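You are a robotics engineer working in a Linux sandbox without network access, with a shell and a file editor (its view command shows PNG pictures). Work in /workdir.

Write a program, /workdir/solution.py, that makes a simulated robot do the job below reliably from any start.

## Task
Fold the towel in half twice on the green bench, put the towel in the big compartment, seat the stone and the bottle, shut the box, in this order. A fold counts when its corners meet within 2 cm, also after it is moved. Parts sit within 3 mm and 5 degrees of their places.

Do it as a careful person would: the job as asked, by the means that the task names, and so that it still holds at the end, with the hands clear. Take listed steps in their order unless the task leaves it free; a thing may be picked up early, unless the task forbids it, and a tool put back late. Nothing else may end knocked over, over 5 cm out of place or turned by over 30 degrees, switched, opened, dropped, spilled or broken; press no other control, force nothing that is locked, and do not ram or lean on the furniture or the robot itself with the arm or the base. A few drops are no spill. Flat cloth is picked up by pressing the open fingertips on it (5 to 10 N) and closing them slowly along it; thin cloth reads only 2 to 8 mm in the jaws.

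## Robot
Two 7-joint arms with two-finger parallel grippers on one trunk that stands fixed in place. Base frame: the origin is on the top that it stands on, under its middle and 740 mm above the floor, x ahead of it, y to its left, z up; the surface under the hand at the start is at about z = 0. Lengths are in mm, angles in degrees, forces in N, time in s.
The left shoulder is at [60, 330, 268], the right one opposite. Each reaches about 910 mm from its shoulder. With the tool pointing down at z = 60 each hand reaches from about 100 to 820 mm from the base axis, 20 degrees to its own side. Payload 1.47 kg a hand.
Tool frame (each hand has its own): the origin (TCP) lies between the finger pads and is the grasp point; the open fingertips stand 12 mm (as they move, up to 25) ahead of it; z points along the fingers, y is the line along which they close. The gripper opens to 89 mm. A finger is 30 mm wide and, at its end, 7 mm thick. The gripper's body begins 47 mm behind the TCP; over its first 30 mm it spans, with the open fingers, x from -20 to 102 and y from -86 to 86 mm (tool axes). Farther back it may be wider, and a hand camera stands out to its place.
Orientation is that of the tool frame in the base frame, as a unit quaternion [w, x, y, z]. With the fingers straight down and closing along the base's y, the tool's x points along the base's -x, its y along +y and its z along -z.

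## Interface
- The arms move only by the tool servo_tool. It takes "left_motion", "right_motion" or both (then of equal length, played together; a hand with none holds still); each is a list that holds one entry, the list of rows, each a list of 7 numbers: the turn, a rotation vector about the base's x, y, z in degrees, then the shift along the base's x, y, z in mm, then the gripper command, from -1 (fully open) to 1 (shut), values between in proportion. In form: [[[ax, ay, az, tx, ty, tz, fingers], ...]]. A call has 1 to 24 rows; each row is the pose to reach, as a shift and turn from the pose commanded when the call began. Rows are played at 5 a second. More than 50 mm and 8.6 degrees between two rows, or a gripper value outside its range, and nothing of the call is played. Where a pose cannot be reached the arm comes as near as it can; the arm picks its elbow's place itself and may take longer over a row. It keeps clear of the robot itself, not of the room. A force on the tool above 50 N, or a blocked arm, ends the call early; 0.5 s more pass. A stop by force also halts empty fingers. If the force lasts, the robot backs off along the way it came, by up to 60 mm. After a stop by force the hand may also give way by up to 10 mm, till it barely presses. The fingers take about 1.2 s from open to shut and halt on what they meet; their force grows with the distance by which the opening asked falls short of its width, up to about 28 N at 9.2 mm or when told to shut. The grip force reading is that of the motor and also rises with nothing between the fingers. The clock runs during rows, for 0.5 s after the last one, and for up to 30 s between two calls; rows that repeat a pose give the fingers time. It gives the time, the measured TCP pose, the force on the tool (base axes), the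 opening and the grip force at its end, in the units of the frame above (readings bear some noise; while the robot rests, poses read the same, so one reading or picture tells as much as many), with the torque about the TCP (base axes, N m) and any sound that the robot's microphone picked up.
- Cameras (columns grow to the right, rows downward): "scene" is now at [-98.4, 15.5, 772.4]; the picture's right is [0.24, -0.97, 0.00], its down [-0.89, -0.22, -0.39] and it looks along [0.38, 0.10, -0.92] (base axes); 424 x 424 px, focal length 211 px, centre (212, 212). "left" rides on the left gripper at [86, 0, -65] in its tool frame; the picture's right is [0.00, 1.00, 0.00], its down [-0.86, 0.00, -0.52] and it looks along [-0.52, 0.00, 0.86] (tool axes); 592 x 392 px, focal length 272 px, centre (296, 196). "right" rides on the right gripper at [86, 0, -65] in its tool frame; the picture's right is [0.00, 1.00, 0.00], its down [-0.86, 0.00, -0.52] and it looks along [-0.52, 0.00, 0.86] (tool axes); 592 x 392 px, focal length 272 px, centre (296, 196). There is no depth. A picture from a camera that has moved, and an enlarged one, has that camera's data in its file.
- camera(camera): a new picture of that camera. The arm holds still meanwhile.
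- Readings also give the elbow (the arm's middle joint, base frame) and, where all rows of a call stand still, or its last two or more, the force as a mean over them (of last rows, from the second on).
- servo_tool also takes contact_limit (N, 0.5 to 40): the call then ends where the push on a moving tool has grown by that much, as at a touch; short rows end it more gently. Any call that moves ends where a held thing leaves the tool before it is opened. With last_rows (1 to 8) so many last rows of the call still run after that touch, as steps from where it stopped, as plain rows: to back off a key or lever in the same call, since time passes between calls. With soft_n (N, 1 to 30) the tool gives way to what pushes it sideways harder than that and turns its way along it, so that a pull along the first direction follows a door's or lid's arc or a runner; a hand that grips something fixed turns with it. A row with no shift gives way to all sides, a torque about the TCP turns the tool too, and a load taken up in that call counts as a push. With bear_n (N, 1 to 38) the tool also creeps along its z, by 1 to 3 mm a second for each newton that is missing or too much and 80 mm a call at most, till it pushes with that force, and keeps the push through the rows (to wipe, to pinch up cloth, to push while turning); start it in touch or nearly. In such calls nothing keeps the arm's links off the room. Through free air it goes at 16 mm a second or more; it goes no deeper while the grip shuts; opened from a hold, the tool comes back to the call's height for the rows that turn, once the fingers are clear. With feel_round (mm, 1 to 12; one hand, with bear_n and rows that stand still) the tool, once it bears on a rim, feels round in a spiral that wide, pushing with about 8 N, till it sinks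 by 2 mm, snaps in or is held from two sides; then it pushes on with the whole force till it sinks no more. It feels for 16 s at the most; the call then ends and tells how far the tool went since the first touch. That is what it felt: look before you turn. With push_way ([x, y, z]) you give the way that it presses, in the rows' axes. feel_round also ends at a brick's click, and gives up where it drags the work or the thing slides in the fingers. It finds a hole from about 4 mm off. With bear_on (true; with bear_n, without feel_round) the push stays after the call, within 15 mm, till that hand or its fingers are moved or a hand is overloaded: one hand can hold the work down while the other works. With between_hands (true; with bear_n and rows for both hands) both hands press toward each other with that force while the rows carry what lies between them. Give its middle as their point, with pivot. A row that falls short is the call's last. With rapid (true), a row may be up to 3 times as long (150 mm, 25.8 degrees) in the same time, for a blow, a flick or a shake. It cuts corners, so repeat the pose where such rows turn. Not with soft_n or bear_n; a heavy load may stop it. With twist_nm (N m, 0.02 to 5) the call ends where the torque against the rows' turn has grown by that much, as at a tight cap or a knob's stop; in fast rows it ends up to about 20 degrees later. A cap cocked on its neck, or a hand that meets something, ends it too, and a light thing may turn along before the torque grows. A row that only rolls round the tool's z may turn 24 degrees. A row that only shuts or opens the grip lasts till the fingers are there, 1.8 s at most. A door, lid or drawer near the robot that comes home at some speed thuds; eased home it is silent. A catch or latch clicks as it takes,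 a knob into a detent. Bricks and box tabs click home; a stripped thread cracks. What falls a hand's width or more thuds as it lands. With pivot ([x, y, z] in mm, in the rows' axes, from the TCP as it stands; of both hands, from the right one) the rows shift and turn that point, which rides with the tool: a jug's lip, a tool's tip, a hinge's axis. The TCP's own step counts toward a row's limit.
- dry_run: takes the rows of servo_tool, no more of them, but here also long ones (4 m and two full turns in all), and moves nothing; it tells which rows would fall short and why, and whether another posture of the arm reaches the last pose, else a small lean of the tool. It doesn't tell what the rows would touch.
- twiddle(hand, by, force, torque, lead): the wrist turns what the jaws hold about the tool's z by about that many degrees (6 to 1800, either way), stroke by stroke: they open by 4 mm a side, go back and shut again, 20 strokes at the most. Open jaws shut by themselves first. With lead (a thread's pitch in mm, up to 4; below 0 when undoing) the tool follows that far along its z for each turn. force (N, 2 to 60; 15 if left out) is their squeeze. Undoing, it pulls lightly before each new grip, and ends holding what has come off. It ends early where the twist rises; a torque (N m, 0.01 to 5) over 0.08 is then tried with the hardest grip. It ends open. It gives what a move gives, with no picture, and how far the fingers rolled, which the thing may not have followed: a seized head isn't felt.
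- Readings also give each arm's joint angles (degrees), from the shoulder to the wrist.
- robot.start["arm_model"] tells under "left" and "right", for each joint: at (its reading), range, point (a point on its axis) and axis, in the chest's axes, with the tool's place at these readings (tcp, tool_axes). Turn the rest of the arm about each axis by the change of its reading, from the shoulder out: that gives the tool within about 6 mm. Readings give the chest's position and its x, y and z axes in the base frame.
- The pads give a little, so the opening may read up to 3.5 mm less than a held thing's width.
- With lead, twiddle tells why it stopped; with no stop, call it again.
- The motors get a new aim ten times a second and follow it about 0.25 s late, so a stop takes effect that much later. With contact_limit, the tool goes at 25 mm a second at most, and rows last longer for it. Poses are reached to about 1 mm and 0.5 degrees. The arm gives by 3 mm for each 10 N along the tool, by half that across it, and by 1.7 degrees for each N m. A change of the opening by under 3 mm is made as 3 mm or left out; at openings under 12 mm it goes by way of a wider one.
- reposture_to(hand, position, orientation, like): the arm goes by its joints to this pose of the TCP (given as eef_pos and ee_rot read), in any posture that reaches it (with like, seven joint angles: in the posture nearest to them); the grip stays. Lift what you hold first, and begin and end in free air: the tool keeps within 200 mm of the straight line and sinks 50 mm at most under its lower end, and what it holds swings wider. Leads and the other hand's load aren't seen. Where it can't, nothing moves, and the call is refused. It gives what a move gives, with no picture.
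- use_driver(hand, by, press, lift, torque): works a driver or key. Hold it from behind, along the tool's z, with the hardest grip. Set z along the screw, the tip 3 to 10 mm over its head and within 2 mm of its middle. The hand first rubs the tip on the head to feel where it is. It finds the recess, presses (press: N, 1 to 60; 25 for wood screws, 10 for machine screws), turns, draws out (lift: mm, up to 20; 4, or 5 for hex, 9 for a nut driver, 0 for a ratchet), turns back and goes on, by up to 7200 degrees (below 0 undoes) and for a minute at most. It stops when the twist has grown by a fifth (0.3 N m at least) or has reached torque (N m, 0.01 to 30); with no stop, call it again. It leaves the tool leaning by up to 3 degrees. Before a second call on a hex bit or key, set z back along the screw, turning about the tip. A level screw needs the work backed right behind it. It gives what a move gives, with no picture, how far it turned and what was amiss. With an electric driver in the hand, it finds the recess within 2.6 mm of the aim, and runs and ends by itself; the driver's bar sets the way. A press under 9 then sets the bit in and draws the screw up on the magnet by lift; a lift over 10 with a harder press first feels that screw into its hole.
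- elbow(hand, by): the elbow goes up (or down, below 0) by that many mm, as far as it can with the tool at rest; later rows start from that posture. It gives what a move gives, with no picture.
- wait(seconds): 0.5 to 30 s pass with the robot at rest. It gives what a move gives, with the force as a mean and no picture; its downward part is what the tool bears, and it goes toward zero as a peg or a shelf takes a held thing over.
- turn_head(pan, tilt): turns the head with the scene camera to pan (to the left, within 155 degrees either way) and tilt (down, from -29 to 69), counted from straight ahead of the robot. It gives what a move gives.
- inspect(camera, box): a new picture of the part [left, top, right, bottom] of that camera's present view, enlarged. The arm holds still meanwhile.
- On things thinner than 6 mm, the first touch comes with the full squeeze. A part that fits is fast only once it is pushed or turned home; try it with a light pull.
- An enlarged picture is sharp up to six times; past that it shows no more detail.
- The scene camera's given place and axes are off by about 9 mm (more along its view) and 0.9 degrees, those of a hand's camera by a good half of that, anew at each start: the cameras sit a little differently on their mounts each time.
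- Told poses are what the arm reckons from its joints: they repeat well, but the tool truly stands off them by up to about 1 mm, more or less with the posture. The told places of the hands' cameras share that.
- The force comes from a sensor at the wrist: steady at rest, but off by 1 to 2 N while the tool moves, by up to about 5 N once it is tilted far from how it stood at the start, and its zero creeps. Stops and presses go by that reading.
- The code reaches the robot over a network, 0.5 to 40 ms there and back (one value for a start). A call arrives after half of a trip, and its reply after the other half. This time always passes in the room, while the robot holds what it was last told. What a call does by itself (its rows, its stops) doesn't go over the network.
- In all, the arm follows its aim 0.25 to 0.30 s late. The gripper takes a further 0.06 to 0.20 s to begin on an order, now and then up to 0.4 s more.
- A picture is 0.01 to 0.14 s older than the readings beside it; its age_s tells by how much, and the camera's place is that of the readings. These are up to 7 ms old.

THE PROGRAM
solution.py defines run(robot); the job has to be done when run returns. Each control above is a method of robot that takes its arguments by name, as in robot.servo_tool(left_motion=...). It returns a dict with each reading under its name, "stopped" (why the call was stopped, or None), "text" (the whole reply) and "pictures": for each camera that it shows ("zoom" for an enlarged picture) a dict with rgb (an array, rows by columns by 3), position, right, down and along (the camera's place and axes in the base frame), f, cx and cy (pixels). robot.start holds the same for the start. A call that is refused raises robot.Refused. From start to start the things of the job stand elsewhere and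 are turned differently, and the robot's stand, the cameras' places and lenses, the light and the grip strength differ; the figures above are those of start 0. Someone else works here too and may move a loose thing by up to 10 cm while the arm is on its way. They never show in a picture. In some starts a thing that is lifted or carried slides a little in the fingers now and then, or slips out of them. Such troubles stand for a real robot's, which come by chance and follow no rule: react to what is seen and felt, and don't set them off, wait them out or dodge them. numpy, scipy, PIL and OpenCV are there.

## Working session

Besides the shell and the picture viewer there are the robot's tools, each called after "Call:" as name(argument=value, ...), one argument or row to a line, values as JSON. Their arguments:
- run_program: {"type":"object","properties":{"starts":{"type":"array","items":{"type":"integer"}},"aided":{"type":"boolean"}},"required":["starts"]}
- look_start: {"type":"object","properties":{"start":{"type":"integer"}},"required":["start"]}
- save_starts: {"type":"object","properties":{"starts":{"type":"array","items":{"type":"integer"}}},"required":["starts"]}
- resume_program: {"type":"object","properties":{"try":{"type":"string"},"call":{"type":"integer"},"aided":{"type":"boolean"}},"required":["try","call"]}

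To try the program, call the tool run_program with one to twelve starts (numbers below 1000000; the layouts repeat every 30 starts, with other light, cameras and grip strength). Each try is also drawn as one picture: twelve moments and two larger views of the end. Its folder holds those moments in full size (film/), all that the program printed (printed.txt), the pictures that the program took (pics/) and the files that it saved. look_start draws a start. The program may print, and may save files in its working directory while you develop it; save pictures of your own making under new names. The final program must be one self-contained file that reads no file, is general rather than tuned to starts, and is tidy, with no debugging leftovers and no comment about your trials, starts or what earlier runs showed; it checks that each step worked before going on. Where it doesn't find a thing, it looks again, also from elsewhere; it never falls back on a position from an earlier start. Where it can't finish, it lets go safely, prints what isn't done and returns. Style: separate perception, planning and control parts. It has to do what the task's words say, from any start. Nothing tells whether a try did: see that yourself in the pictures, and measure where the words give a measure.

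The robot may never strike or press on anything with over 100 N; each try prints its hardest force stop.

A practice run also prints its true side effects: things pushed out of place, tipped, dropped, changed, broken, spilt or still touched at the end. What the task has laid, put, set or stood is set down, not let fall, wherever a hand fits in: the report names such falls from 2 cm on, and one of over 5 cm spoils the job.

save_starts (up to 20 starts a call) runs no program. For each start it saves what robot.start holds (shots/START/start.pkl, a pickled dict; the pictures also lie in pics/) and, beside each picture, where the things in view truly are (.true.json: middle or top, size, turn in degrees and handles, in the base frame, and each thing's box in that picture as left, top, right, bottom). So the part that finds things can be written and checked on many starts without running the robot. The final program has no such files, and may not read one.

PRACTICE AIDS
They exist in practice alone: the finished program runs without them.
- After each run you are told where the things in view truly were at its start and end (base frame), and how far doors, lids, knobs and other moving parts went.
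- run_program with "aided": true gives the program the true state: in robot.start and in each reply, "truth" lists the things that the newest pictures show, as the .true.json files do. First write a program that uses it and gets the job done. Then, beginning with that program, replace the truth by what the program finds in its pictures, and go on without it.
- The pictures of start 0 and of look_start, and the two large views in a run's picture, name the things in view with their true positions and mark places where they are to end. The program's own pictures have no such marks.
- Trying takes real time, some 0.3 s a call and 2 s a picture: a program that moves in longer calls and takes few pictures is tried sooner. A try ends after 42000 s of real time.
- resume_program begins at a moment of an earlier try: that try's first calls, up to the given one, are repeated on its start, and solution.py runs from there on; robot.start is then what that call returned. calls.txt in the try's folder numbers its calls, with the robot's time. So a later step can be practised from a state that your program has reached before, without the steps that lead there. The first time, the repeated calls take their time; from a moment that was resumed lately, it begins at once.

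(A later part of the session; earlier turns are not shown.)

Call:
run_program(
  starts=[510,513,516,519,522,525,528,531,534,537],
)

```text
start 510: the program ran to its end; ended at 1463 s after 881 calls; force stops 0; side effects: none; picture: runs/227_start510/film.png
truly, at the start (base frame, mm): towel middle [200.0, 112.0, 16.0], its own corners [[180.0, 106.0, 1.0], [164.0, 37.0, 12.0], [151.0, 84.0, 24.0], [236.0, 231.0, 1.0]], 26% lying open; green bench top [274.0, 111.0, 0.0], turned -90.0 degrees; big compartment top [255.0, -162.0, 6.0], turned -37.0 degrees; cleaning kit box middle [273.0, -138.0, 31.0], turned -37.0 degrees; oilstone middle [38.0, 120.0, 13.0], turned 156.0 degrees; dropper bottle middle [71.0, 542.0, 23.0], turned 163.0 degrees; kit box lid middle [284.0, 424.0, 20.0], turned -29.0 degrees
truly, at the end (base frame, mm): towel middle [256.0, -169.0, 14.0], its own corners [[236.0, -79.0, 20.0], [234.0, -77.0, 11.0], [235.0, -72.0, 10.0], [242.0, -63.0, 7.0]], 25% lying open; green bench top [274.0, 111.0, 0.0], turned -90.0 degrees; cleaning kit box middle [272.0, -137.0, 31.0], turned -37.0 degrees; oilstone middle [356.0, -90.0, 21.0], turned -37.0 degrees; kit box lid middle [272.0, -136.0, 76.0], turned -37.0 degrees; red plug middle [93.0, -855.0, 7.0], turned 0.0 degrees
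Trying again: the lid does not go into its place.

start 513: the program ran to its end; ended at 711 s after 443 calls; force stops 0; side effects: none; picture: runs/227_start513/film.png
truly, at the start (base frame, mm): towel middle [317.0, -187.0, 16.0], its own corners [[339.0, -185.0, 1.0], [356.0, -121.0, 7.0], [337.0, -122.0, 7.0], [261.0, -284.0, 1.0]], 29% lying open; green bench top [196.0, -212.0, 0.0], turned 95.0 degrees; big compartment top [252.0, 51.0, 6.0], turned -15.0 degrees; cleaning kit box middle [260.0, 81.0, 31.0], turned -15.0 degrees; oilstone middle [355.0, -324.0, 13.0], turned -89.0 degrees; dropper bottle middle [453.0, -502.0, 23.0], turned -139.0 degrees; kit box lid middle [170.0, -620.0, 20.0], turned -135.0 degrees
truly, at the end (base frame, mm): towel middle [250.0, 60.0, 10.0], its own corners [[284.0, -30.0, 12.0], [296.0, -35.0, 7.0], [292.0, -35.0, 8.0], [296.0, -33.0, 9.0]], 27% lying open; green bench top [196.0, -212.0, 0.0], turned 95.0 degrees; cleaning kit box middle [260.0, 81.0, 31.0], turned -15.0 degrees; kit box lid middle [261.0, 81.0, 76.0], turned 165.0 degrees; blue plug middle [372.0, 768.0, 7.0], turned -175.0 degrees

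start 516: the program ran to its end; ended at 993 s after 624 calls; force stops 1, the hardest at 64 N; side effects: none; picture: runs/227_start516/film.png
truly, at the start (base frame, mm): towel middle [362.0, -228.0, 15.0], its own corners [[379.0, -208.0, 1.0], [401.0, -161.0, 12.0], [402.0, -211.0, 26.0], [313.0, -344.0, 1.0]], 28% lying open; green bench top [199.0, -209.0, 0.0], turned 96.0 degrees; big compartment top [193.0, 124.0, 6.0], turned -162.0 degrees; cleaning kit box middle [203.0, 95.0, 31.0], turned -162.0 degrees; oilstone middle [477.0, -340.0, 13.0], turned -31.0 degrees; dropper bottle middle [473.0, -469.0, 23.0], turned -20.0 degrees; kit box lid middle [307.0, -517.0, 20.0], turned 172.0 degrees
truly, at the end (base frame, mm): towel middle [162.0, 155.0, 18.0], its own corners [[244.0, 98.0, 7.0], [246.0, 125.0, 11.0], [243.0, 107.0, 10.0], [244.0, 109.0, 9.0]], 21% lying open; green bench top [199.0, -209.0, 0.0], turned 96.0 degrees; cleaning kit box middle [205.0, 95.0, 31.0], turned -159.0 degrees; kit box lid middle [204.0, 95.0, 76.0], turned -159.0 degrees
Trying again: stopped in row 1 (right hand): the force on the tool passed its limit at 64 N (the readings are from after the stop).

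start 519: the simulator could not run this start; take another

start 522: the program ran to its end; ended at 851 s after 526 calls; force stops 0; side effects: none; picture: runs/227_start522/film.png
truly, at the start (base frame, mm): towel middle [312.0, -173.0, 17.0], its own corners [[333.0, -167.0, 1.0], [371.0, -119.0, 12.0], [370.0, -162.0, 26.0], [246.0, -274.0, 1.0]], 27% lying open; green bench top [161.0, -174.0, 0.0], turned 87.0 degrees; big compartment top [312.0, 158.0, 6.0], turned -18.0 degrees; cleaning kit box middle [322.0, 188.0, 31.0], turned -18.0 degrees; oilstone middle [182.0, -347.0, 13.0], turned 22.0 degrees; dropper bottle middle [434.0, -297.0, 23.0], turned -116.0 degrees; kit box lid middle [151.0, -562.0, 20.0], turned -164.0 degrees
truly, at the end (base frame, mm): towel middle [311.0, 168.0, 10.0], its own corners [[349.0, 77.0, 11.0], [344.0, 74.0, 7.0], [347.0, 74.0, 8.0], [353.0, 74.0, 9.0]], 27% lying open; green bench top [161.0, -174.0, 0.0], turned 87.0 degrees; cleaning kit box middle [321.0, 190.0, 31.0], turned -18.0 degrees; kit box lid middle [321.0, 190.0, 76.0], turned 162.0 degrees; red plug middle [397.0, 780.0, 7.0], turned 177.0 degrees
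Trying again: stopped in row 5 (right hand): the held thing left the tool.

start 525: the program ran to its end; ended at 868 s after 520 calls; force stops 0; side effects: none; picture: runs/227_start525/film.png
truly, at the start (base frame, mm): towel middle [230.0, -130.0, 16.0], its own corners [[249.0, -126.0, 1.0], [281.0, -99.0, 27.0], [282.0, -97.0, 27.0], [156.0, -223.0, 1.0]], 26% lying open; green bench top [156.0, -174.0, 0.0], turned 96.0 degrees; big compartment top [244.0, 143.0, 6.0], turned 128.0 degrees; cleaning kit box middle [220.0, 124.0, 31.0], turned 128.0 degrees; oilstone middle [446.0, -339.0, 13.0], turned -32.0 degrees; kit box lid middle [327.0, -545.0, 20.0], turned 85.0 degrees
truly, at the end (base frame, mm): towel middle [240.0, 148.0, 16.0], its own corners [[216.0, 58.0, 13.0], [213.0, 55.0, 7.0], [216.0, 53.0, 8.0], [219.0, 51.0, 10.0]], 24% lying open; green bench top [156.0, -174.0, 0.0], turned 96.0 degrees; cleaning kit box middle [211.0, 124.0, 31.0], turned 129.0 degrees; kit box lid middle [211.0, 125.0, 76.0], turned 129.0 degrees; red plug middle [235.0, 806.0, 7.0], turned -174.0 degrees; yellow plug middle [156.0, 793.0, 7.0], turned -174.0 degrees; blue plug middle [315.0, 809.0, 7.0], turned -174.0 degrees
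Trying again: the lid does not go into its place.

start 528: the program ran to its end; ended at 1038 s after 632 calls; force stops 0; side effects: none; picture: runs/227_start528/film.png
truly, at the start (base frame, mm): towel middle [288.0, -200.0, 16.0], its own corners [[313.0, -198.0, 1.0], [343.0, -189.0, 24.0], [335.0, -154.0, 21.0], [227.0, -262.0, 1.0]], 25% lying open; green bench top [186.0, -147.0, 0.0], turned 95.0 degrees; big compartment top [186.0, 105.0, 6.0], turned -83.0 degrees; cleaning kit box middle [217.0, 109.0, 31.0], turned -83.0 degrees; oilstone middle [432.0, -174.0, 13.0], turned -177.0 degrees; dropper bottle middle [425.0, -412.0, 23.0], turned -4.0 degrees; kit box lid middle [289.0, -551.0, 20.0], turned -171.0 degrees
truly, at the end (base frame, mm): towel middle [182.0, 99.0, 10.0], its own corners [[234.0, 185.0, 10.0], [232.0, 186.0, 7.0], [237.0, 182.0, 13.0], [244.0, 179.0, 9.0]], 26% lying open; green bench top [186.0, -147.0, 0.0], turned 95.0 degrees; big compartment top [186.0, 105.0, 6.0], turned -83.0 degrees; cleaning kit box middle [216.0, 109.0, 31.0], turned -83.0 degrees; oilstone middle [308.0, 83.0, 21.0], turned 97.0 degrees; dropper bottle middle [145.0, -297.0, 14.0], turned -133.0 degrees; kit box lid middle [289.0, -551.0, 20.0], turned -171.0 degrees
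Trying again: stopped in row 11 (right hand): the held thing left the tool.
Trying again: stopped in row 14 (left hand): the held thing left the tool.
Trying again: no hand gets at the bottle.
Trying again: no hand gets at the bottle.
Trying again: no hand gets at the bottle.
Trying again: no hand gets at the bottle.
Trying again: no hand gets at the bottle.
Trying again: no hand gets at the bottle.
Trying again: no hand gets at the bottle.
Trying again: no hand gets at the bottle.
Trying again: no hand gets at the bottle.
Not done: seat the bottle; shut the box (no hand gets at the bottle).

start 531: the program ran to its end; ended at 970 s after 585 calls; force stops 0; side effects: none; picture: runs/227_start531/film.png
truly, at the start (base frame, mm): towel middle [224.0, 101.0, 19.0], its own corners [[246.0, 104.0, 1.0], [271.0, 158.0, 16.0], [269.0, 150.0, 18.0], [174.0, -2.0, 1.0]], 25% lying open; cleaning kit box middle [292.0, 386.0, 31.0], turned -150.0 degrees; oilstone middle [339.0, -21.0, 13.0], turned -87.0 degrees; dropper bottle middle [484.0, 125.0, 23.0], turned -15.0 degrees; kit box lid middle [314.0, -239.0, 20.0], turned 92.0 degrees
truly, at the end (base frame, mm): towel middle [290.0, 407.0, 14.0], its own corners [[246.0, 325.0, 20.0], [242.0, 334.0, 21.0], [245.0, 318.0, 12.0], [241.0, 325.0, 15.0]], 21% lying open; green bench top [177.0, 130.0, 0.0], turned 88.0 degrees; cleaning kit box middle [292.0, 387.0, 31.0], turned -150.0 degrees; kit box lid middle [292.0, 387.0, 76.0], turned 30.0 degrees
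Trying again: stopped in row 11 (left hand): the held thing left the tool.
Trying again: stopped in row 5 (left hand): the held thing left the tool.

start 534: the program ran to its end; ended at 882 s after 537 calls; force stops 0; side effects: none; picture: runs/227_start534/film.png
truly, at the start (base frame, mm): towel middle [278.0, 194.0, 16.0], its own corners [[304.0, 187.0, 1.0], [350.0, 227.0, 14.0], [340.0, 217.0, 15.0], [173.0, 157.0, 1.0]], 28% lying open; green bench top [180.0, 173.0, 0.0], turned 83.0 degrees; cleaning kit box middle [280.0, 525.0, 31.0], turned 76.0 degrees; oilstone middle [394.0, 19.0, 13.0], turned 101.0 degrees; dropper bottle middle [341.0, -384.0, 23.0], turned -58.0 degrees; kit box lid middle [213.0, -147.0, 20.0], turned 94.0 degrees
truly, at the end (base frame, mm): towel middle [309.0, 521.0, 15.0], its own corners [[354.0, 435.0, 13.0], [364.0, 434.0, 15.0], [367.0, 434.0, 7.0], [339.0, 439.0, 13.0]], 24% lying open; green bench top [180.0, 173.0, 0.0], turned 83.0 degrees; cleaning kit box middle [283.0, 524.0, 31.0], turned 76.0 degrees; kit box lid middle [283.0, 524.0, 76.0], turned -103.0 degrees
Trying again: stopped in row 5 (left hand): the held thing left the tool.

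start 537: the program ran to its end; ended at 866 s after 532 calls; force stops 0; side effects: none; picture: runs/227_start537/film.png
truly, at the start (base frame, mm): towel middle [253.0, -207.0, 18.0], its own corners [[268.0, -199.0, 1.0], [289.0, -134.0, 23.0], [290.0, -150.0, 33.0], [223.0, -313.0, 1.0]], 24% lying open; green bench top [158.0, -152.0, 0.0], turned 88.0 degrees; big compartment top [251.0, 92.0, 6.0], turned -115.0 degrees; cleaning kit box middle [279.0, 79.0, 31.0], turned -115.0 degrees; oilstone middle [431.0, -470.0, 13.0], turned 61.0 degrees; dropper bottle middle [431.0, -274.0, 23.0], turned 117.0 degrees; kit box lid middle [189.0, -540.0, 20.0], turned -89.0 degrees
truly, at the end (base frame, mm): towel middle [245.0, 92.0, 13.0], its own corners [[275.0, 5.0, 12.0], [280.0, 0.0, 7.0], [279.0, 0.0, 8.0], [284.0, -1.0, 9.0]], 25% lying open; green bench top [158.0, -152.0, 0.0], turned 88.0 degrees; big compartment top [251.0, 92.0, 6.0], turned -115.0 degrees; cleaning kit box middle [279.0, 79.0, 31.0], turned -115.0 degrees; oilstone middle [343.0, 8.0, 21.0], turned -115.0 degrees; dropper bottle middle [383.0, 86.0, 31.0], turned 77.0 degrees; kit box lid middle [279.0, 78.0, 76.0], turned 65.0 degrees; red plug middle [376.0, 806.0, 7.0], turned 178.0 degrees; blue plug middle [456.0, 798.0, 7.0], turned 178.0 degrees
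```

```bash
cd /workdir; ls -la --time-style=full-iso runs/ | tail -12; ls runs/227_start519 2>/dev/null | head; for s in 510 513 516 522 525 528 531 534 537; do stat -c '%y %n' runs/227_start$s/calls.txt; done; free -m; tail -5 runs/227_start519/calls.txt; cat runs/227_start519/printed.txt | head -30
```

```text
drwxr-xr-x   4 agent agent  4096 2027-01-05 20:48:55.830731901 +0000 226_start457
drwxr-xr-x   4 agent agent  4096 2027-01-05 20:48:01.822729623 +0000 226_start54
drwxr-xr-x   4 agent agent  4096 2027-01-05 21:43:48.986870801 +0000 227_start510
drwxr-xr-x   4 agent agent  4096 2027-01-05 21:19:37.186809567 +0000 227_start513
drwxr-xr-x   4 agent agent  4096 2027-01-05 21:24:14.866821279 +0000 227_start516
drwxr-xr-x   4 agent agent  4096 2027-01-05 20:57:05.542752557 +0000 227_start519
drwxr-xr-x   4 agent agent  4096 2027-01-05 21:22:17.058816310 +0000 227_start522
drwxr-xr-x   4 agent agent  4096 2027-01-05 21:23:32.494819492 +0000 227_start525
drwxr-xr-x   4 agent agent  4096 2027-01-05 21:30:34.666837298 +0000 227_start528
drwxr-xr-x   4 agent agent  4096 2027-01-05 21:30:31.666837172 +0000 227_start531
drwxr-xr-x   4 agent agent  4096 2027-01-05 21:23:52.746820346 +0000 227_start534
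drwxr-xr-x   4 agent agent  4096 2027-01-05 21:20:51.946812720 +0000 227_start537
pics
printed.txt
solution.py
1970-01-01 00:00:00.000000000 +0000 runs/227_start510/calls.txt
1970-01-01 00:00:00.000000000 +0000 runs/227_start513/calls.txt
1970-01-01 00:00:00.000000000 +0000 runs/227_start516/calls.txt
1970-01-01 00:00:00.000000000 +0000 runs/227_start522/calls.txt
1970-01-01 00:00:00.000000000 +0000 runs/227_start525/calls.txt
1970-01-01 00:00:00.000000000 +0000 runs/227_start528/calls.txt
1970-01-01 00:00:00.000000000 +0000 runs/227_start531/calls.txt
1970-01-01 00:00:00.000000000 +0000 runs/227_start534/calls.txt
1970-01-01 00:00:00.000000000 +0000 runs/227_start537/calls.txt
               total        used        free      shared  buff/cache   available
Mem:            3983         354        3444          13         441        3628
Swap:              0           0           0
Trying again: the second corner of the towel was not caught.
Trying again: the second corner of the towel was not caught.
Trying again: there is no room to lay the towel down.
Trying again: the hem of the towel stands across the fingers.tail: cannot open 'runs/227_start519/calls.txt' for reading: No such file or directory
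```

View /workdir/runs/227_start516/film.png

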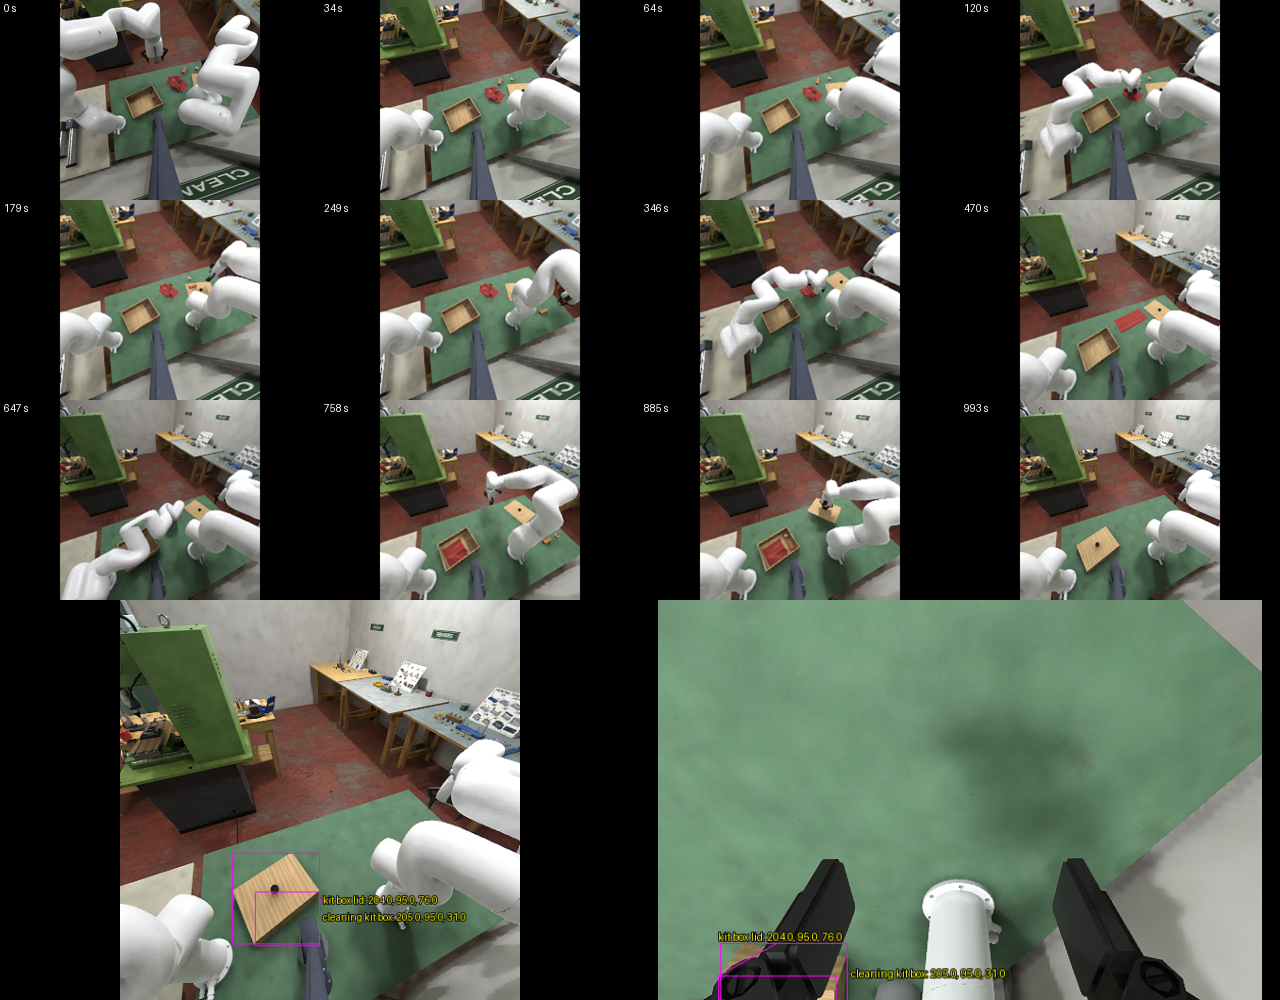

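```bash
cd /workdir && ls runs/227_start519/pics | wc -l; ls -t --time-style=full-iso -l runs/227_start519/pics | head -4; ls runs/227_start519/pics | sort -n | tail -3; cat > dev/pv.py <<'EOF'
import sys,glob,json,cv2,numpy as np,os
# pv.py RUN first last [low]: hand pictures between two calls
def pics(run):
    out=[]
    for f in glob.glob(f'/workdir/runs/{run}/pics/*.json'):
        b=os.path.basename(f)[:-5]; out.append((int(b.split('_')[0]),b.split('_')[1],f))
    return sorted(out)
def sheet(items,cols,H):
    ims=[]
    for tag,f in items:
        im=cv2.imread(f[:-4]+'png'); im=cv2.resize(im,(int(im.shape[1]*H/im.shape[0]),H),interpolation=cv2.INTER_AREA); cv2.putText(im,tag,(4,14),0,.5,(0,255,255)); ims.append(im)
    w=max(i.shape[1] for i in ims); ims=[np.pad(i,((0,0),(0,w-i.shape[1]),(0,0))) for i in ims]
    while len(ims)%cols: ims.append(0*ims[0])
    cv2.imwrite('/workdir/dev/m.png',np.vstack([np.hstack(ims[i:i+cols]) for i in range(0,len(ims),cols)]))
if __name__=='__main__':
    run=sys.argv[1]; items=[]
    for a in sys.argv[2:]:
        r=run
        if ':' in a: s,a=a.split(':'); r=run.split('start')[0]+'start'+s
        lo,hi=(map(int,a.split('-')) if '-' in a else (int(a),int(a)))
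        items+=[(f'{r[-3:]}:{n}',f) for n,c,f in pics(r) if lo<=n<=hi]
    sheet(items,int(os.environ.get('N',4)),int(os.environ.get('H',240)))
EOF
cat runs/227_start516/pics/$(ls runs/227_start516/pics | grep json | head -5 | tail -1); python3 - <<'EOF'
import sys; sys.path.insert(0,'/workdir/dev')
from pv import *
for s in (510,513,516,522,525,528,531,534,537):
    print(s,[(n,c[0],round(json.load(open(f)).get('position',[0,0,0])[2])) for n,c,f in pics(f'227_start{s}') if c in('left','right') and json.load(open(f)).get('position',[0,0,999])[2]<200][-7:])
EOF
```

```text
830
total 111088
-rw-r--r-- 1 agent agent    193 1970-01-01 00:00:00.000000000 +0000 000_left.json
-rw-r--r-- 1 agent agent 323448 1970-01-01 00:00:00.000000000 +0000 000_left.png
-rw-r--r-- 1 agent agent    193 1970-01-01 00:00:00.000000000 +0000 000_right.json
1896_right.png
1900_right.json
1900_right.png
{"position": [292.0, 663.9, 323.4], "right": [0.8203, -0.5718, 0.0028], "down": [-0.4911, -0.7019, 0.5159], "along": [-0.2931, -0.4246, -0.8567], "f": 271.7, "cx": 296.0, "cy": 196.0, "age_s": 0.022}510 [(868, 'l', 170), (871, 'l', 170), (876, 'l', 60), (894, 'l', 154), (903, 'l', 172), (921, 'l', 105), (928, 'l', 197)]
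513 [(405, 'r', 148), (421, 'r', 194), (426, 'r', 104), (438, 'r', 148), (457, 'r', 196), (462, 'r', 86), (475, 'r', 178)]
516 [(576, 'r', 148), (598, 'r', 107), (610, 'r', 200), (627, 'r', 158), (648, 'l', 195), (653, 'l', 85), (662, 'l', 184)]
522 [(474, 'l', 146), (495, 'r', 194), (500, 'r', 105), (518, 'r', 149), (538, 'r', 172), (544, 'r', 62), (563, 'r', 162)]
525 [(471, 'r', 158), (474, 'r', 104), (504, 'r', 106), (515, 'r', 198), (541, 'l', 194), (546, 'l', 85), (554, 'l', 177)]
528 [(563, 'r', 47), (576, 'r', 137), (594, 'l', 138), (602, 'l', 131), (617, 'r', 194), (622, 'r', 104), (641, 'l', 138)]
531 [(578, 'l', 195), (584, 'l', 195), (589, 'l', 85), (600, 'l', 195), (606, 'l', 194), (612, 'l', 85), (623, 'l', 179)]
534 [(526, 'l', 148), (531, 'l', 57), (542, 'l', 156), (545, 'l', 101), (560, 'l', 194), (565, 'l', 84), (575, 'l', 176)]
537 [(512, 'l', 192), (517, 'l', 101), (527, 'l', 145), (546, 'r', 196), (552, 'r', 196), (558, 'r', 87), (569, 'r', 178)]
```

```bash
cd /workdir && python3 - <<'EOF'
import sys; sys.path.insert(0,'/workdir/dev')
from pv import *
B={510:(255,-162),513:(252,51),516:(193,124),522:(312,158),525:(244,143),528:(186,105),531:(290,407),534:(311,517),537:(251,92)}
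items=[]
for s in (516,534,510,531):
    L=[(n,c,json.load(open(f)),f) for n,c,f in pics(f'227_start{s}')]
    print(s,' '.join(f"{n}{c[0]}{d['position'][2]:.0f}" for n,c,d,f in L if 'position' in d and c!='zoom' and c!='scene' and n>L[-1][0]-330 and n<L[-1][0]-80))
EOF
```

```text
516 343r410 355l194 359l123 368r500 370r409 378r300 383r162 386r90 401r196 409r183 425r500 427r365 439l194 442l123 453r500 455r365 463r360 465r300 469r162 472r91 495r183 510r360 514r359 517r290 521r360 525r171 530r81 536r179 539r128 549r381 552r290 555r360 559r194 564r104 573r202 576r148 584r380 587r360 590r360
534 278r251 279l210 281r229 282l190 296r500 298r410 307r300 313l194 316l123 334r148 342r183 364r500 366r365 379l160 382l89 391r500 393r364 404l358 407r300 411r162 414r91 440l182 464l359 466l359 468l288 470l359 473l206 478l115 484l288 486l359 490l182 495l92 501l189
510 627r214 628l250 630r193 631l229 646l498 648l413 656l299 660l160 663l89 678l147 686l181 701l499 703l364 714l159 717l89 725l498 727l364 736l359 739l298 743l160 746l89 769l181 784l359 786l359 789l289 792l358 797l192 802l103 811l201 814l147 822l378 827r290 831l358 837r194 842r104 846r202 849r148
531 310l162 311l162 314l91 365r249 366l215 368r228 369l194 383r500 385r414 393r301 398r161 401r90 416r148 424r182 441r500 443r365 453l359 456r300 460r161 463r91 491l358 493l359 495l288 497l359 502r194 507r104 512r202 515r148 524l379 526l288 528l358 531l192 536l102 544l289 546l357 549l192
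```

```bash
cd /workdir && N=3 H=330 python3 dev/pv.py 227_start516 409 495 514 534:342 534:440 534:466 510:686 510:769 510:786
```

```text
(no output)
```

View /workdir/dev/m.png

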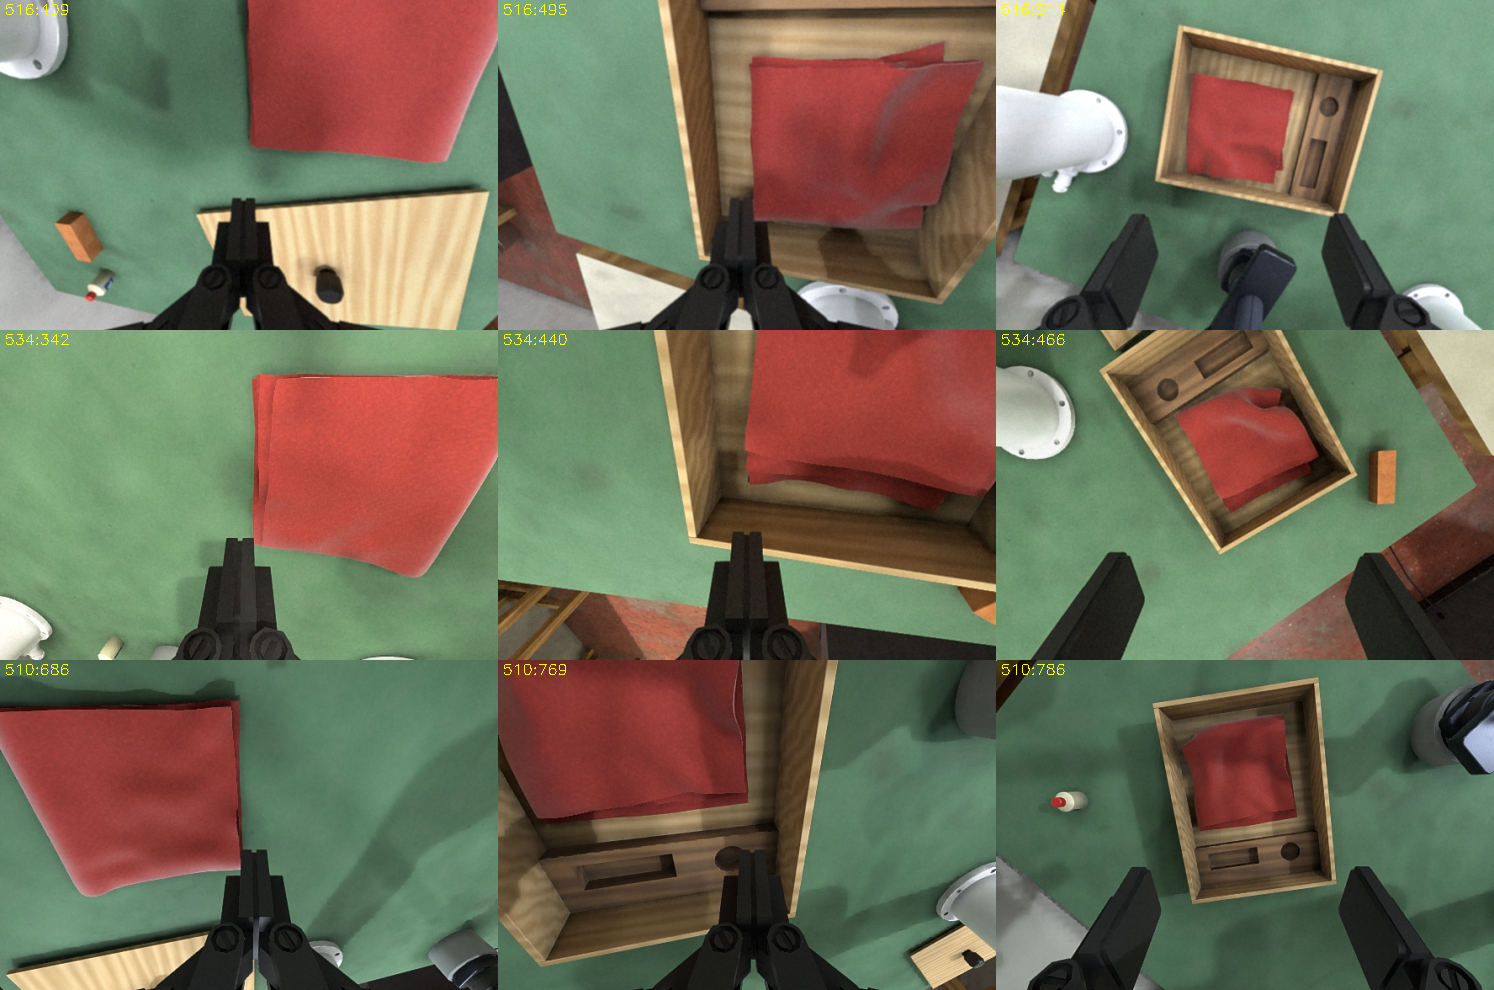

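```bash
cd /workdir && python3 - <<'EOF'
import sys; sys.path.insert(0,'/workdir/dev')
from pv import *
for s in (516,534,510,531):
    L=[(n,c,json.load(open(f)),f) for n,c,f in pics(f'227_start{s}')]
    print(s,' '.join(f"{n}{c[0]}{d['position'][2]:.0f}" for n,c,d,f in L if 'position' in d and c!='zoom' and c!='scene' and n>L[-1][0]-95))
EOF
sed -n '438,466p' runs/227_start534/calls.txt | tr '\n' ';' | cut -c1-900; echo; tail -75 runs/227_start516/calls.txt | tr '\n' ';' | sed 's/servo_tool/sv/g'| cut -c1-1800
```

```text
516 584r380 587r360 590r360 593r217 598r107 607r273 610r200 618r360 620r315 627r158 631r217 640r360 642r360 648l195 653l85 659l251 662l184 672r380
534 490l182 495l92 501l189 504l136 512l378 518r290 522l359 526l148 531l57 542l156 545l101 553l378 555l359 557l359 560l194 565l84 571l251 575l176 584l379
510 846r202 849r148 858l378 861l359 864l359 868l170 871l170 876l60 891l227 894l154 903l172 911l358 913l359 916l215 921l105 925l271 928l197 938l378
531 544l289 546l357 549l192 554l102 559l200 562l146 570l379 572l358 574l358 578l195 581l359 584l195 589l85 595l359 597l359 600l195 603l359 606l194 612l85 620l250 623l179 632l378
438 736.2 s reposture_to;439 738.0 s servo_tool;440 738.0 s camera;441 739.6 s reposture_to;442 739.7 s camera;443 741.1 s servo_tool;444 746.1 s reposture_to;445 746.2 s camera;446 747.2 s servo_tool;447 748.2 s servo_tool;448 751.0 s servo_tool;449 752.6 s servo_tool;450 752.6 s camera;451 754.2 s servo_tool;452 758.2 s servo_tool;453 759.1 s reposture_to;454 761.7 s servo_tool;455 762.5 s reposture_to;456 762.5 s camera;457 763.8 s servo_tool;458 764.8 s servo_tool;459 764.8 s camera;460 766.0 s servo_tool;461 766.9 s servo_tool;462 769.3 s servo_tool;463 770.5 s servo_tool;464 771.7 s servo_tool;465 774.2 s reposture_to;466 775.8 s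 servo_tool;

549 880.2 s sv;550 880.2 s camera;551 882.0 s sv;552 884.5 s sv;553 885.4 s reposture_to;554 889.0 s sv;555 890.1 s reposture_to;556 893.1 s sv;557 894.1 s reposture_to;558 894.1 s camera;559 895.7 s sv;560 896.6 s sv;561 896.6 s camera;562 898.0 s sv;563 899.0 s sv;564 901.3 s sv;565 902.1 s sv;566 903.4 s sv;567 904.8 s reposture_to;568 906.3 s sv;569 906.3 s camera;570 908.9 s reposture_to;571 908.9 s camera;572 912.0 s sv;573 914.8 s reposture_to;574 915.9 s sv;575 916.8 s sv;576 919.6 s sv;577 921.0 s sv;578 921.0 s camera;579 922.8 s sv;580 926.6 s sv;581 927.6 s reposture_to;582 927.6 s camera;583 929.3 s sv;584 930.2 s sv;585 933.4 s sv;586 934.3 s sv;587 935.6 s sv;588 937.0 s reposture_to;589 938.5 s sv;590 938.5 s camera;591 940.7 s reposture_to;592 940.7 s camera;593 943.9 s reposture_to;594 946.7 s reposture_to;595 947.5 s sv;596 950.2 s reposture_to;597 952.1 s reposture_to;598 952.1 s camera;599 954.0 s sv;600 954.9 s sv;601 957.8 s sv;602 959.1 s sv;603 959.1 s camera;604 960.8 s sv;605 965.2 s sv;606 966.0 s reposture_to;607 969.2 s sv;608 969.9 s reposture_to;609 970.0 s camera;610 971.5 s sv;611 972.5 s sv;612 972.5 s camera;613 973.9 s sv;614 974.8 s sv;615 977.1 s sv;616 978.1 s sv;617 979.2 s sv;618 982.0 s reposture_to;619 984.8 s reposture_to;620 987.5 s reposture_to;621 987.5 s camera;622 990.3 s reposture_to;623 993.0 s reposture_to;
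```

```bash
cd /workdir && cat src/i_parts.py
```

```text
class Packer:
    """Handles the stone, the bottle and the lid."""

    def __init__(self, place):
        self.place, self.arms, self.eyes = place, place.arms, place.eyes
        self.hand = self.name = self.hold = self.width = self.first_fit = self.has_slid = None
        self.seated, self.nudged_at = set(), []

    @property
    def held(self):
        return Thing(self.name, self.arms.pose(self.hand).then(self.hold))

    @property
    def holding(self):
        return self.name is not None and -4.0 < self.arms.width(self.hand) - self.width < 3.0

    def _check_grip(self):
        if not self.holding:
            raise Trouble(f"the {self.name} is not in the fingers")

    def _plan_nudge(self, thing):
        stuck = sum(norm(spot - thing.centre) < 6 for spot in self.nudged_at) >= 3
        return None if stuck else plan_nudge(thing, self.place.room)

    def _nudge(self, thing):
        """Draws a thing away from what hems it in, with the shut fingertips resting lightly on it."""
        place, arms, nudge = self.place, self.arms, self._plan_nudge(thing)
        if nudge is None:
            raise Trouble(f"no hand gets at the {thing.name}")
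        hand, tool, shift = nudge
        self.nudged_at.append(thing.centre)
        place.rest(other(hand))
        place.rise(hand)
        arms.grip({hand: 0.0})
        place.travel(hand, tool.at(max(tool.point[2] + 45.0, 125.0)))
        arms.settle(hand, tool.shifted(25.0 * UP))
        touched = arms.shift(hand, -35.0 * UP, step=3.0, contact_limit=3.0)
        note("NUDGE", touched, arms.pose(hand).point - tool.point, shift, arms.force(hand))
        if touched:
            arms.shift(hand, shift, step=4.0, bear_n=3.0, push_way=[0.0, 0.0, -1.0])
        arms.move({hand: arms.aim[hand].at(140.0)}, step=20.0)

    def _approach(self, name, plan):
        """Takes a hand over a thing till a second look, from there if it can be, bears out where it is. Returns the carry."""
        place, unmoved = self.place, False
        for _ in range(5):
            before = place.things[name]
            if before.floor > 0 and name != "lid":
                place.measure("box")
            carry = plan(before)
            if carry is None:
                self._nudge(before)
                raise Trouble(f"the {name} had to be drawn free first")
            place.rest(other(carry.hand))
            place.rise(carry.hand)
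            self.arms.grip({carry.hand: min(carry.width + FINGER_ROOM, FULL_OPENING)})
            place.travel(carry.hand, before.pose.then(carry.grip).shifted(HOVER[name] * UP))
            if before.floor > 0:
                return carry
            seen = place.recognise(self.eyes.look(carry.hand), before)
            if unmoved and not seen:
                return carry
            now = place.things[name] if seen else place.measure(name)
            if name == "bottle" and before.upright and now.upright:
                now.pose.axes = before.pose.axes
            unmoved = norm(now.centre - before.centre) < 8 and abs(wrap(now.yaw - before.yaw)) < 8
            if unmoved and seen:
                return carry
        raise Trouble(f"the {name} is not seen clearly from above")

    def _take(self, name, plan):
        """Takes a thing as `plan(thing)` says and brings it over its goal, which is returned."""
        arms, carry = self.arms, self._approach(name, plan)
        hand, thing = carry.hand, self.place.things[name]
        arms.settle(hand, thing.pose.then(carry.grip).shifted(58.0 * UP))
        arms.shift(hand, -58.0 * UP, step=6.0, contact_limit=6.0)
        if arms.pose(hand).point[2] - thing.pose.then(carry.grip).point[2] > 8.0:
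            raise Trouble(f"the fingers met something beside the {name}")
        squaring = standing((0.0, 0.0), wrap(heading(carry.grip.axes[:, 1]), 90.0) * (name == "stone"))
        self.hand, self.name, self.width, self.hold, self.has_slid = hand, name, carry.width, carry.grip.inverse().then(squaring), False
        arms.grip({hand: 0.0})
        self.hold.point[[0, 2]] = arms.pose(hand).inward(thing.pose.point)[[0, 2]]
        self._check_grip()
        self.first_fit = fit_held(self.eyes.look(hand), arms.pose(hand), self.held)
        arms.shift(hand, HOVER[name] * UP, step=20.0)
        self._check_grip()
        self.place.travel(hand, carry.goal.then(carry.grip).shifted(HOVER[name] * UP), self.held)
        return carry.goal.then(squaring)

    def _look_at_hold(self):
        """Takes into account how the thing has slid in the fingers. Returns the picture."""
        self._check_grip()
        view, tool = self.eyes.look(self.hand), self.arms.pose(self.hand)
        slide = fit_held(view, tool, self.held, self.first_fit) - self.first_fit
        across_view = np.cross(slide[:3], unit(tool.inward(view.pose.point) - self.hold.point))
        if norm(across_view) > 0.7 or norm(slide[:3]) > 3.0 or norm(slide[3:]) > (0.6 if self.name == "lid" else 2.5):
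            note("SLID", slide)
            self.hold, self.has_slid = slid(self.hold, slide), self.has_slid or norm(slide[:3]) > 2.0
        return view

    def _height_over(self, goal):
        self._check_grip()
        return self.held.pose.point[2] - goal.point[2]

    def _poise(self, goal, height):
        self.arms.settle(self.hand, goal.then(self.hold.inverse()).shifted(height * UP))

    def _lower(self, goal, beyond=6.0):
        """Brings the thing straight down towards `goal` till it touches."""
        self.arms.shift(self.hand, -(self._height_over(goal) + beyond) * UP, step=3.0, contact_limit=4.0)

    def _aim_at_pocket(self, goal):
        """Looks at the box from where the hand is. Returns the goal, moved as the box is seen to lie, or None."""
        known, view = self.place.things["box"], self._look_at_hold()
        box = known if self.name == "lid" else fit_pocket(view, known, self.held)
        if box is None:
            return None
        note("box again", box.centre - known.centre, box.yaw - known.yaw)
        self.place.things["box"] = box
        return box.pose.then(known.pose.inverse().then(goal))

    def _press_home(self, goal):
        """Feels for the seat if the thing bears on its rim, and presses it all the way down."""
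        arms, hand = self.arms, self.hand
        rim = (HULLS["box"][:, 2].max() if self.name == "lid" else INSERT_TOP) - goal.point[2]
        for pushes_left in (2, 1, 0):
            height = self._height_over(goal)
            note("high", height, arms.force(hand), self.held.pose.point - goal.point)
            if height < (1.0 if pushes_left else 2.5):
                return
            if height > rim + 2.5 or not pushes_left:
                raise Trouble(f"the {self.name} does not go into its place")
            way = {"feel_round": 4.0} if height > rim - 3.0 and pushes_left == 2 else {"soft_n": 1.5}
            arms.play({hand: [arms.aim[hand]] * 8}, bear_n=10.0, push_way=[0.0, 0.0, -1.0], **way)

    def _let_go(self):
        arms, hand, thing = self.arms, self.hand, self.held
        rest = standing if thing.upright or thing.name != "bottle" else lying
        self.place.things[self.name] = Thing(self.name, rest(thing.centre, thing.yaw, max(thing.floor, 0.0) * self.holding))
        self.name = None
        arms.grip({hand: min(arms.width(hand) + 9.0, FULL_OPENING)})
        arms.shift(hand, np.clip(190.0 - arms.aim[hand].point[2], 1.0, HOVER[thing.name]) * UP, step=30.0)

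    def _set_down(self, goal):
        self._look_at_hold()
        self._poise(goal, 36.0)
        self._lower(goal, 15.0)
        self._let_go()

    def free_hand(self):
        """After a mishap: sets down on a free spot what is still held, or else notes where it was lost."""
        place, arms, hand = self.place, self.arms, self.hand
        for _ in range(3):
            if not self.holding:
                break
            try:
                arms.shift(hand, max(HOVER[self.name] + 10 - self.held.floor, 1.0) * UP, step=20.0)
                grip = self.hold.inverse()
                carries = (best_goal(self.name, hand, grip, self.width, goals, costs, place.room)
                           for goals, costs in handy_poses(self.held, place.things["box"], place.room))
                goal = next((carry.goal for carry in carries if carry), place.things[self.name].pose)
                place.travel(hand, goal.then(grip).shifted(HOVER[self.name] * UP), self.held)
                self._set_down(goal)
            except Trouble:
                continue
        if self.holding:
            self._lower(standing(self.held.centre, 0.0))
        if self.name:
            self._let_go()

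    def _is_shut(self):
        """Whether a look from above, or one from elsewhere, shows the lid square on the box."""
        box, view = self.place.things["box"], None
        for _ in range(3):
            view = self.place.look_at(at_height(box.centre, 40.0), avoid=view and view.pose.point)
            lid, support = fit_thing([view], "shut box", (*box.centre, box.yaw))
            note("SHUT", support, lid.centre - box.centre)
            if support > (0.8 if self.has_slid else 0.45) and looks_right(view, Thing("lid", lid.pose.at(SEATS["lid"][2]))):
                return True
        return False

    def _sits(self, name):
        """Whether a look from above shows the stone or the bottle in its seat."""
        box = self.place.things["box"]
        seat = Thing(name, seat_poses(name, box)[0])
        view = self.place.look_at(at_height(box.centre, 40.0))
        if self.place.recognise(view, box):
            seat = Thing(name, seat_poses(name, self.place.things["box"])[0])
        top = HULLS[name][HULLS[name][:, 2] == HULLS[name][:, 2].max()]
        shares = [share_of(view, "stone" if name == "stone" else "towel", seat.pose.outward(top * [part, part, 1])) for part in (0.3, 0.6)]
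        return min(shares) > 0.7

    def put_aside(self, name, plan):
        """Moves a thing to the spot that `plan(thing)` finds for it."""
        try:
            self._set_down(self._take(name, plan))
        finally:
            self.free_hand()

    def clear(self, name, leeway_of):
        """Takes a thing out of the way, after the small ones that lie where the lid is to go. Returns whether that could be done."""
        place = self.place

        def plan(thing, *ignored):
            room = place.room.without(*ignored)
            return plan_parking(thing, leeway_of, room) or plan_parking(thing, leeway_of, room.with_flat_towel())

        def beside(spot, small, points):
            return np.minimum(leeway_of(small, points), spot.distance(points).min(-1) - 45)

        def out_of_way(thing):
            points = thing.prism.lattice(15)
            return min(leeway_of(name, points), place.things["box"].prism.distance(points).min() + 4) > 0 and thing.floor < 5

        dropped = False
        for _ in range(10):
            thing = place.things.get(name)
            if thing is None or name in self.seated:
                return True
            if not dropped and (out_of_way(thing) or place.towel and place.towel.covers(thing.prism)):
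                return True
            dropped = True
            with contextlib.suppress(Trouble):
                thing = place.measure(name)
                if out_of_way(thing):
                    return True
                if name == "lid" and (carry := plan(thing, "stone", "bottle")):
                    for small in ("stone", "bottle"):
                        self.clear(small, partial(beside, Thing(name, carry.goal).prism))
                if not plan(thing) and not self._plan_nudge(thing):
                    break
                self.put_aside(name, plan)
                dropped = False
        return False

    def _make_room(self, thing):
        """Takes the things that come later out of the way if it is they that keep this one from its seat."""
        box, room, later = self.place.things["box"], self.place.room, list(SEATS)[list(SEATS).index(thing.name) + 1:]
        if not plan_relay(thing, box, room, to_seat=True) and (relay := plan_relay(thing, box, room.without(*later))):
            spots = np.array([thing.centre, relay.goal.point[:2], seat_poses(thing.name, box).point[0, :2]])
            for name in later:
                self.clear(name, lambda _, points: norm(points[..., None, :] - spots).min((-1, -2)) - 100)

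    def _uncover(self, name):
        """Looks for a thing, if need be under the lid. Returns it."""
        try:
            return self.place.measure(name)
        except Trouble:
            if name != "lid":
                covered = self.place.measure("lid").prism
                self.clear("lid", lambda _, points: covered.distance(points).min(-1))
            return self.place.measure(name)

    def seat(self, name):
        """One try at taking a thing from where it lies into its place in the box."""
        place = self.place

        def to_seat(thing):
            return plan_seating(thing, place.things["box"], place.room)

        def to_free_spot(thing):
            return plan_relay(thing, place.things["box"], place.room)

        for _ in range(4):
            thing = self._uncover(name)
            if to_seat(thing):
                break
            self._make_room(thing)
            self.put_aside(name, to_free_spot)
        place.measure("box")
        try:
            goal = self._aim_at_pocket(self._take(name, to_seat))
            if goal is None:
                raise Trouble("the box is not where it was")
            self._poise(goal, 36.0)
            goal = self._aim_at_pocket(goal) or goal
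            self._poise(goal, 20.0)
            self._lower(goal)
            self._press_home(goal)
            self._let_go()
        finally:
            self.free_hand()
        if not (self._is_shut() if name == "lid" else self._sits(name)):
            raise Trouble(f"the {name} is not seen in its place")
        self.seated.add(name)
```

```bash
cd /workdir && N=4 H=250 python3 dev/pv.py 227_start516 584 607 610 618 620 642 534:495 534:501 534:504 534:512 534:531 534:553 510:858 510:876 510:891 510:913
```

```text
(no output)
```

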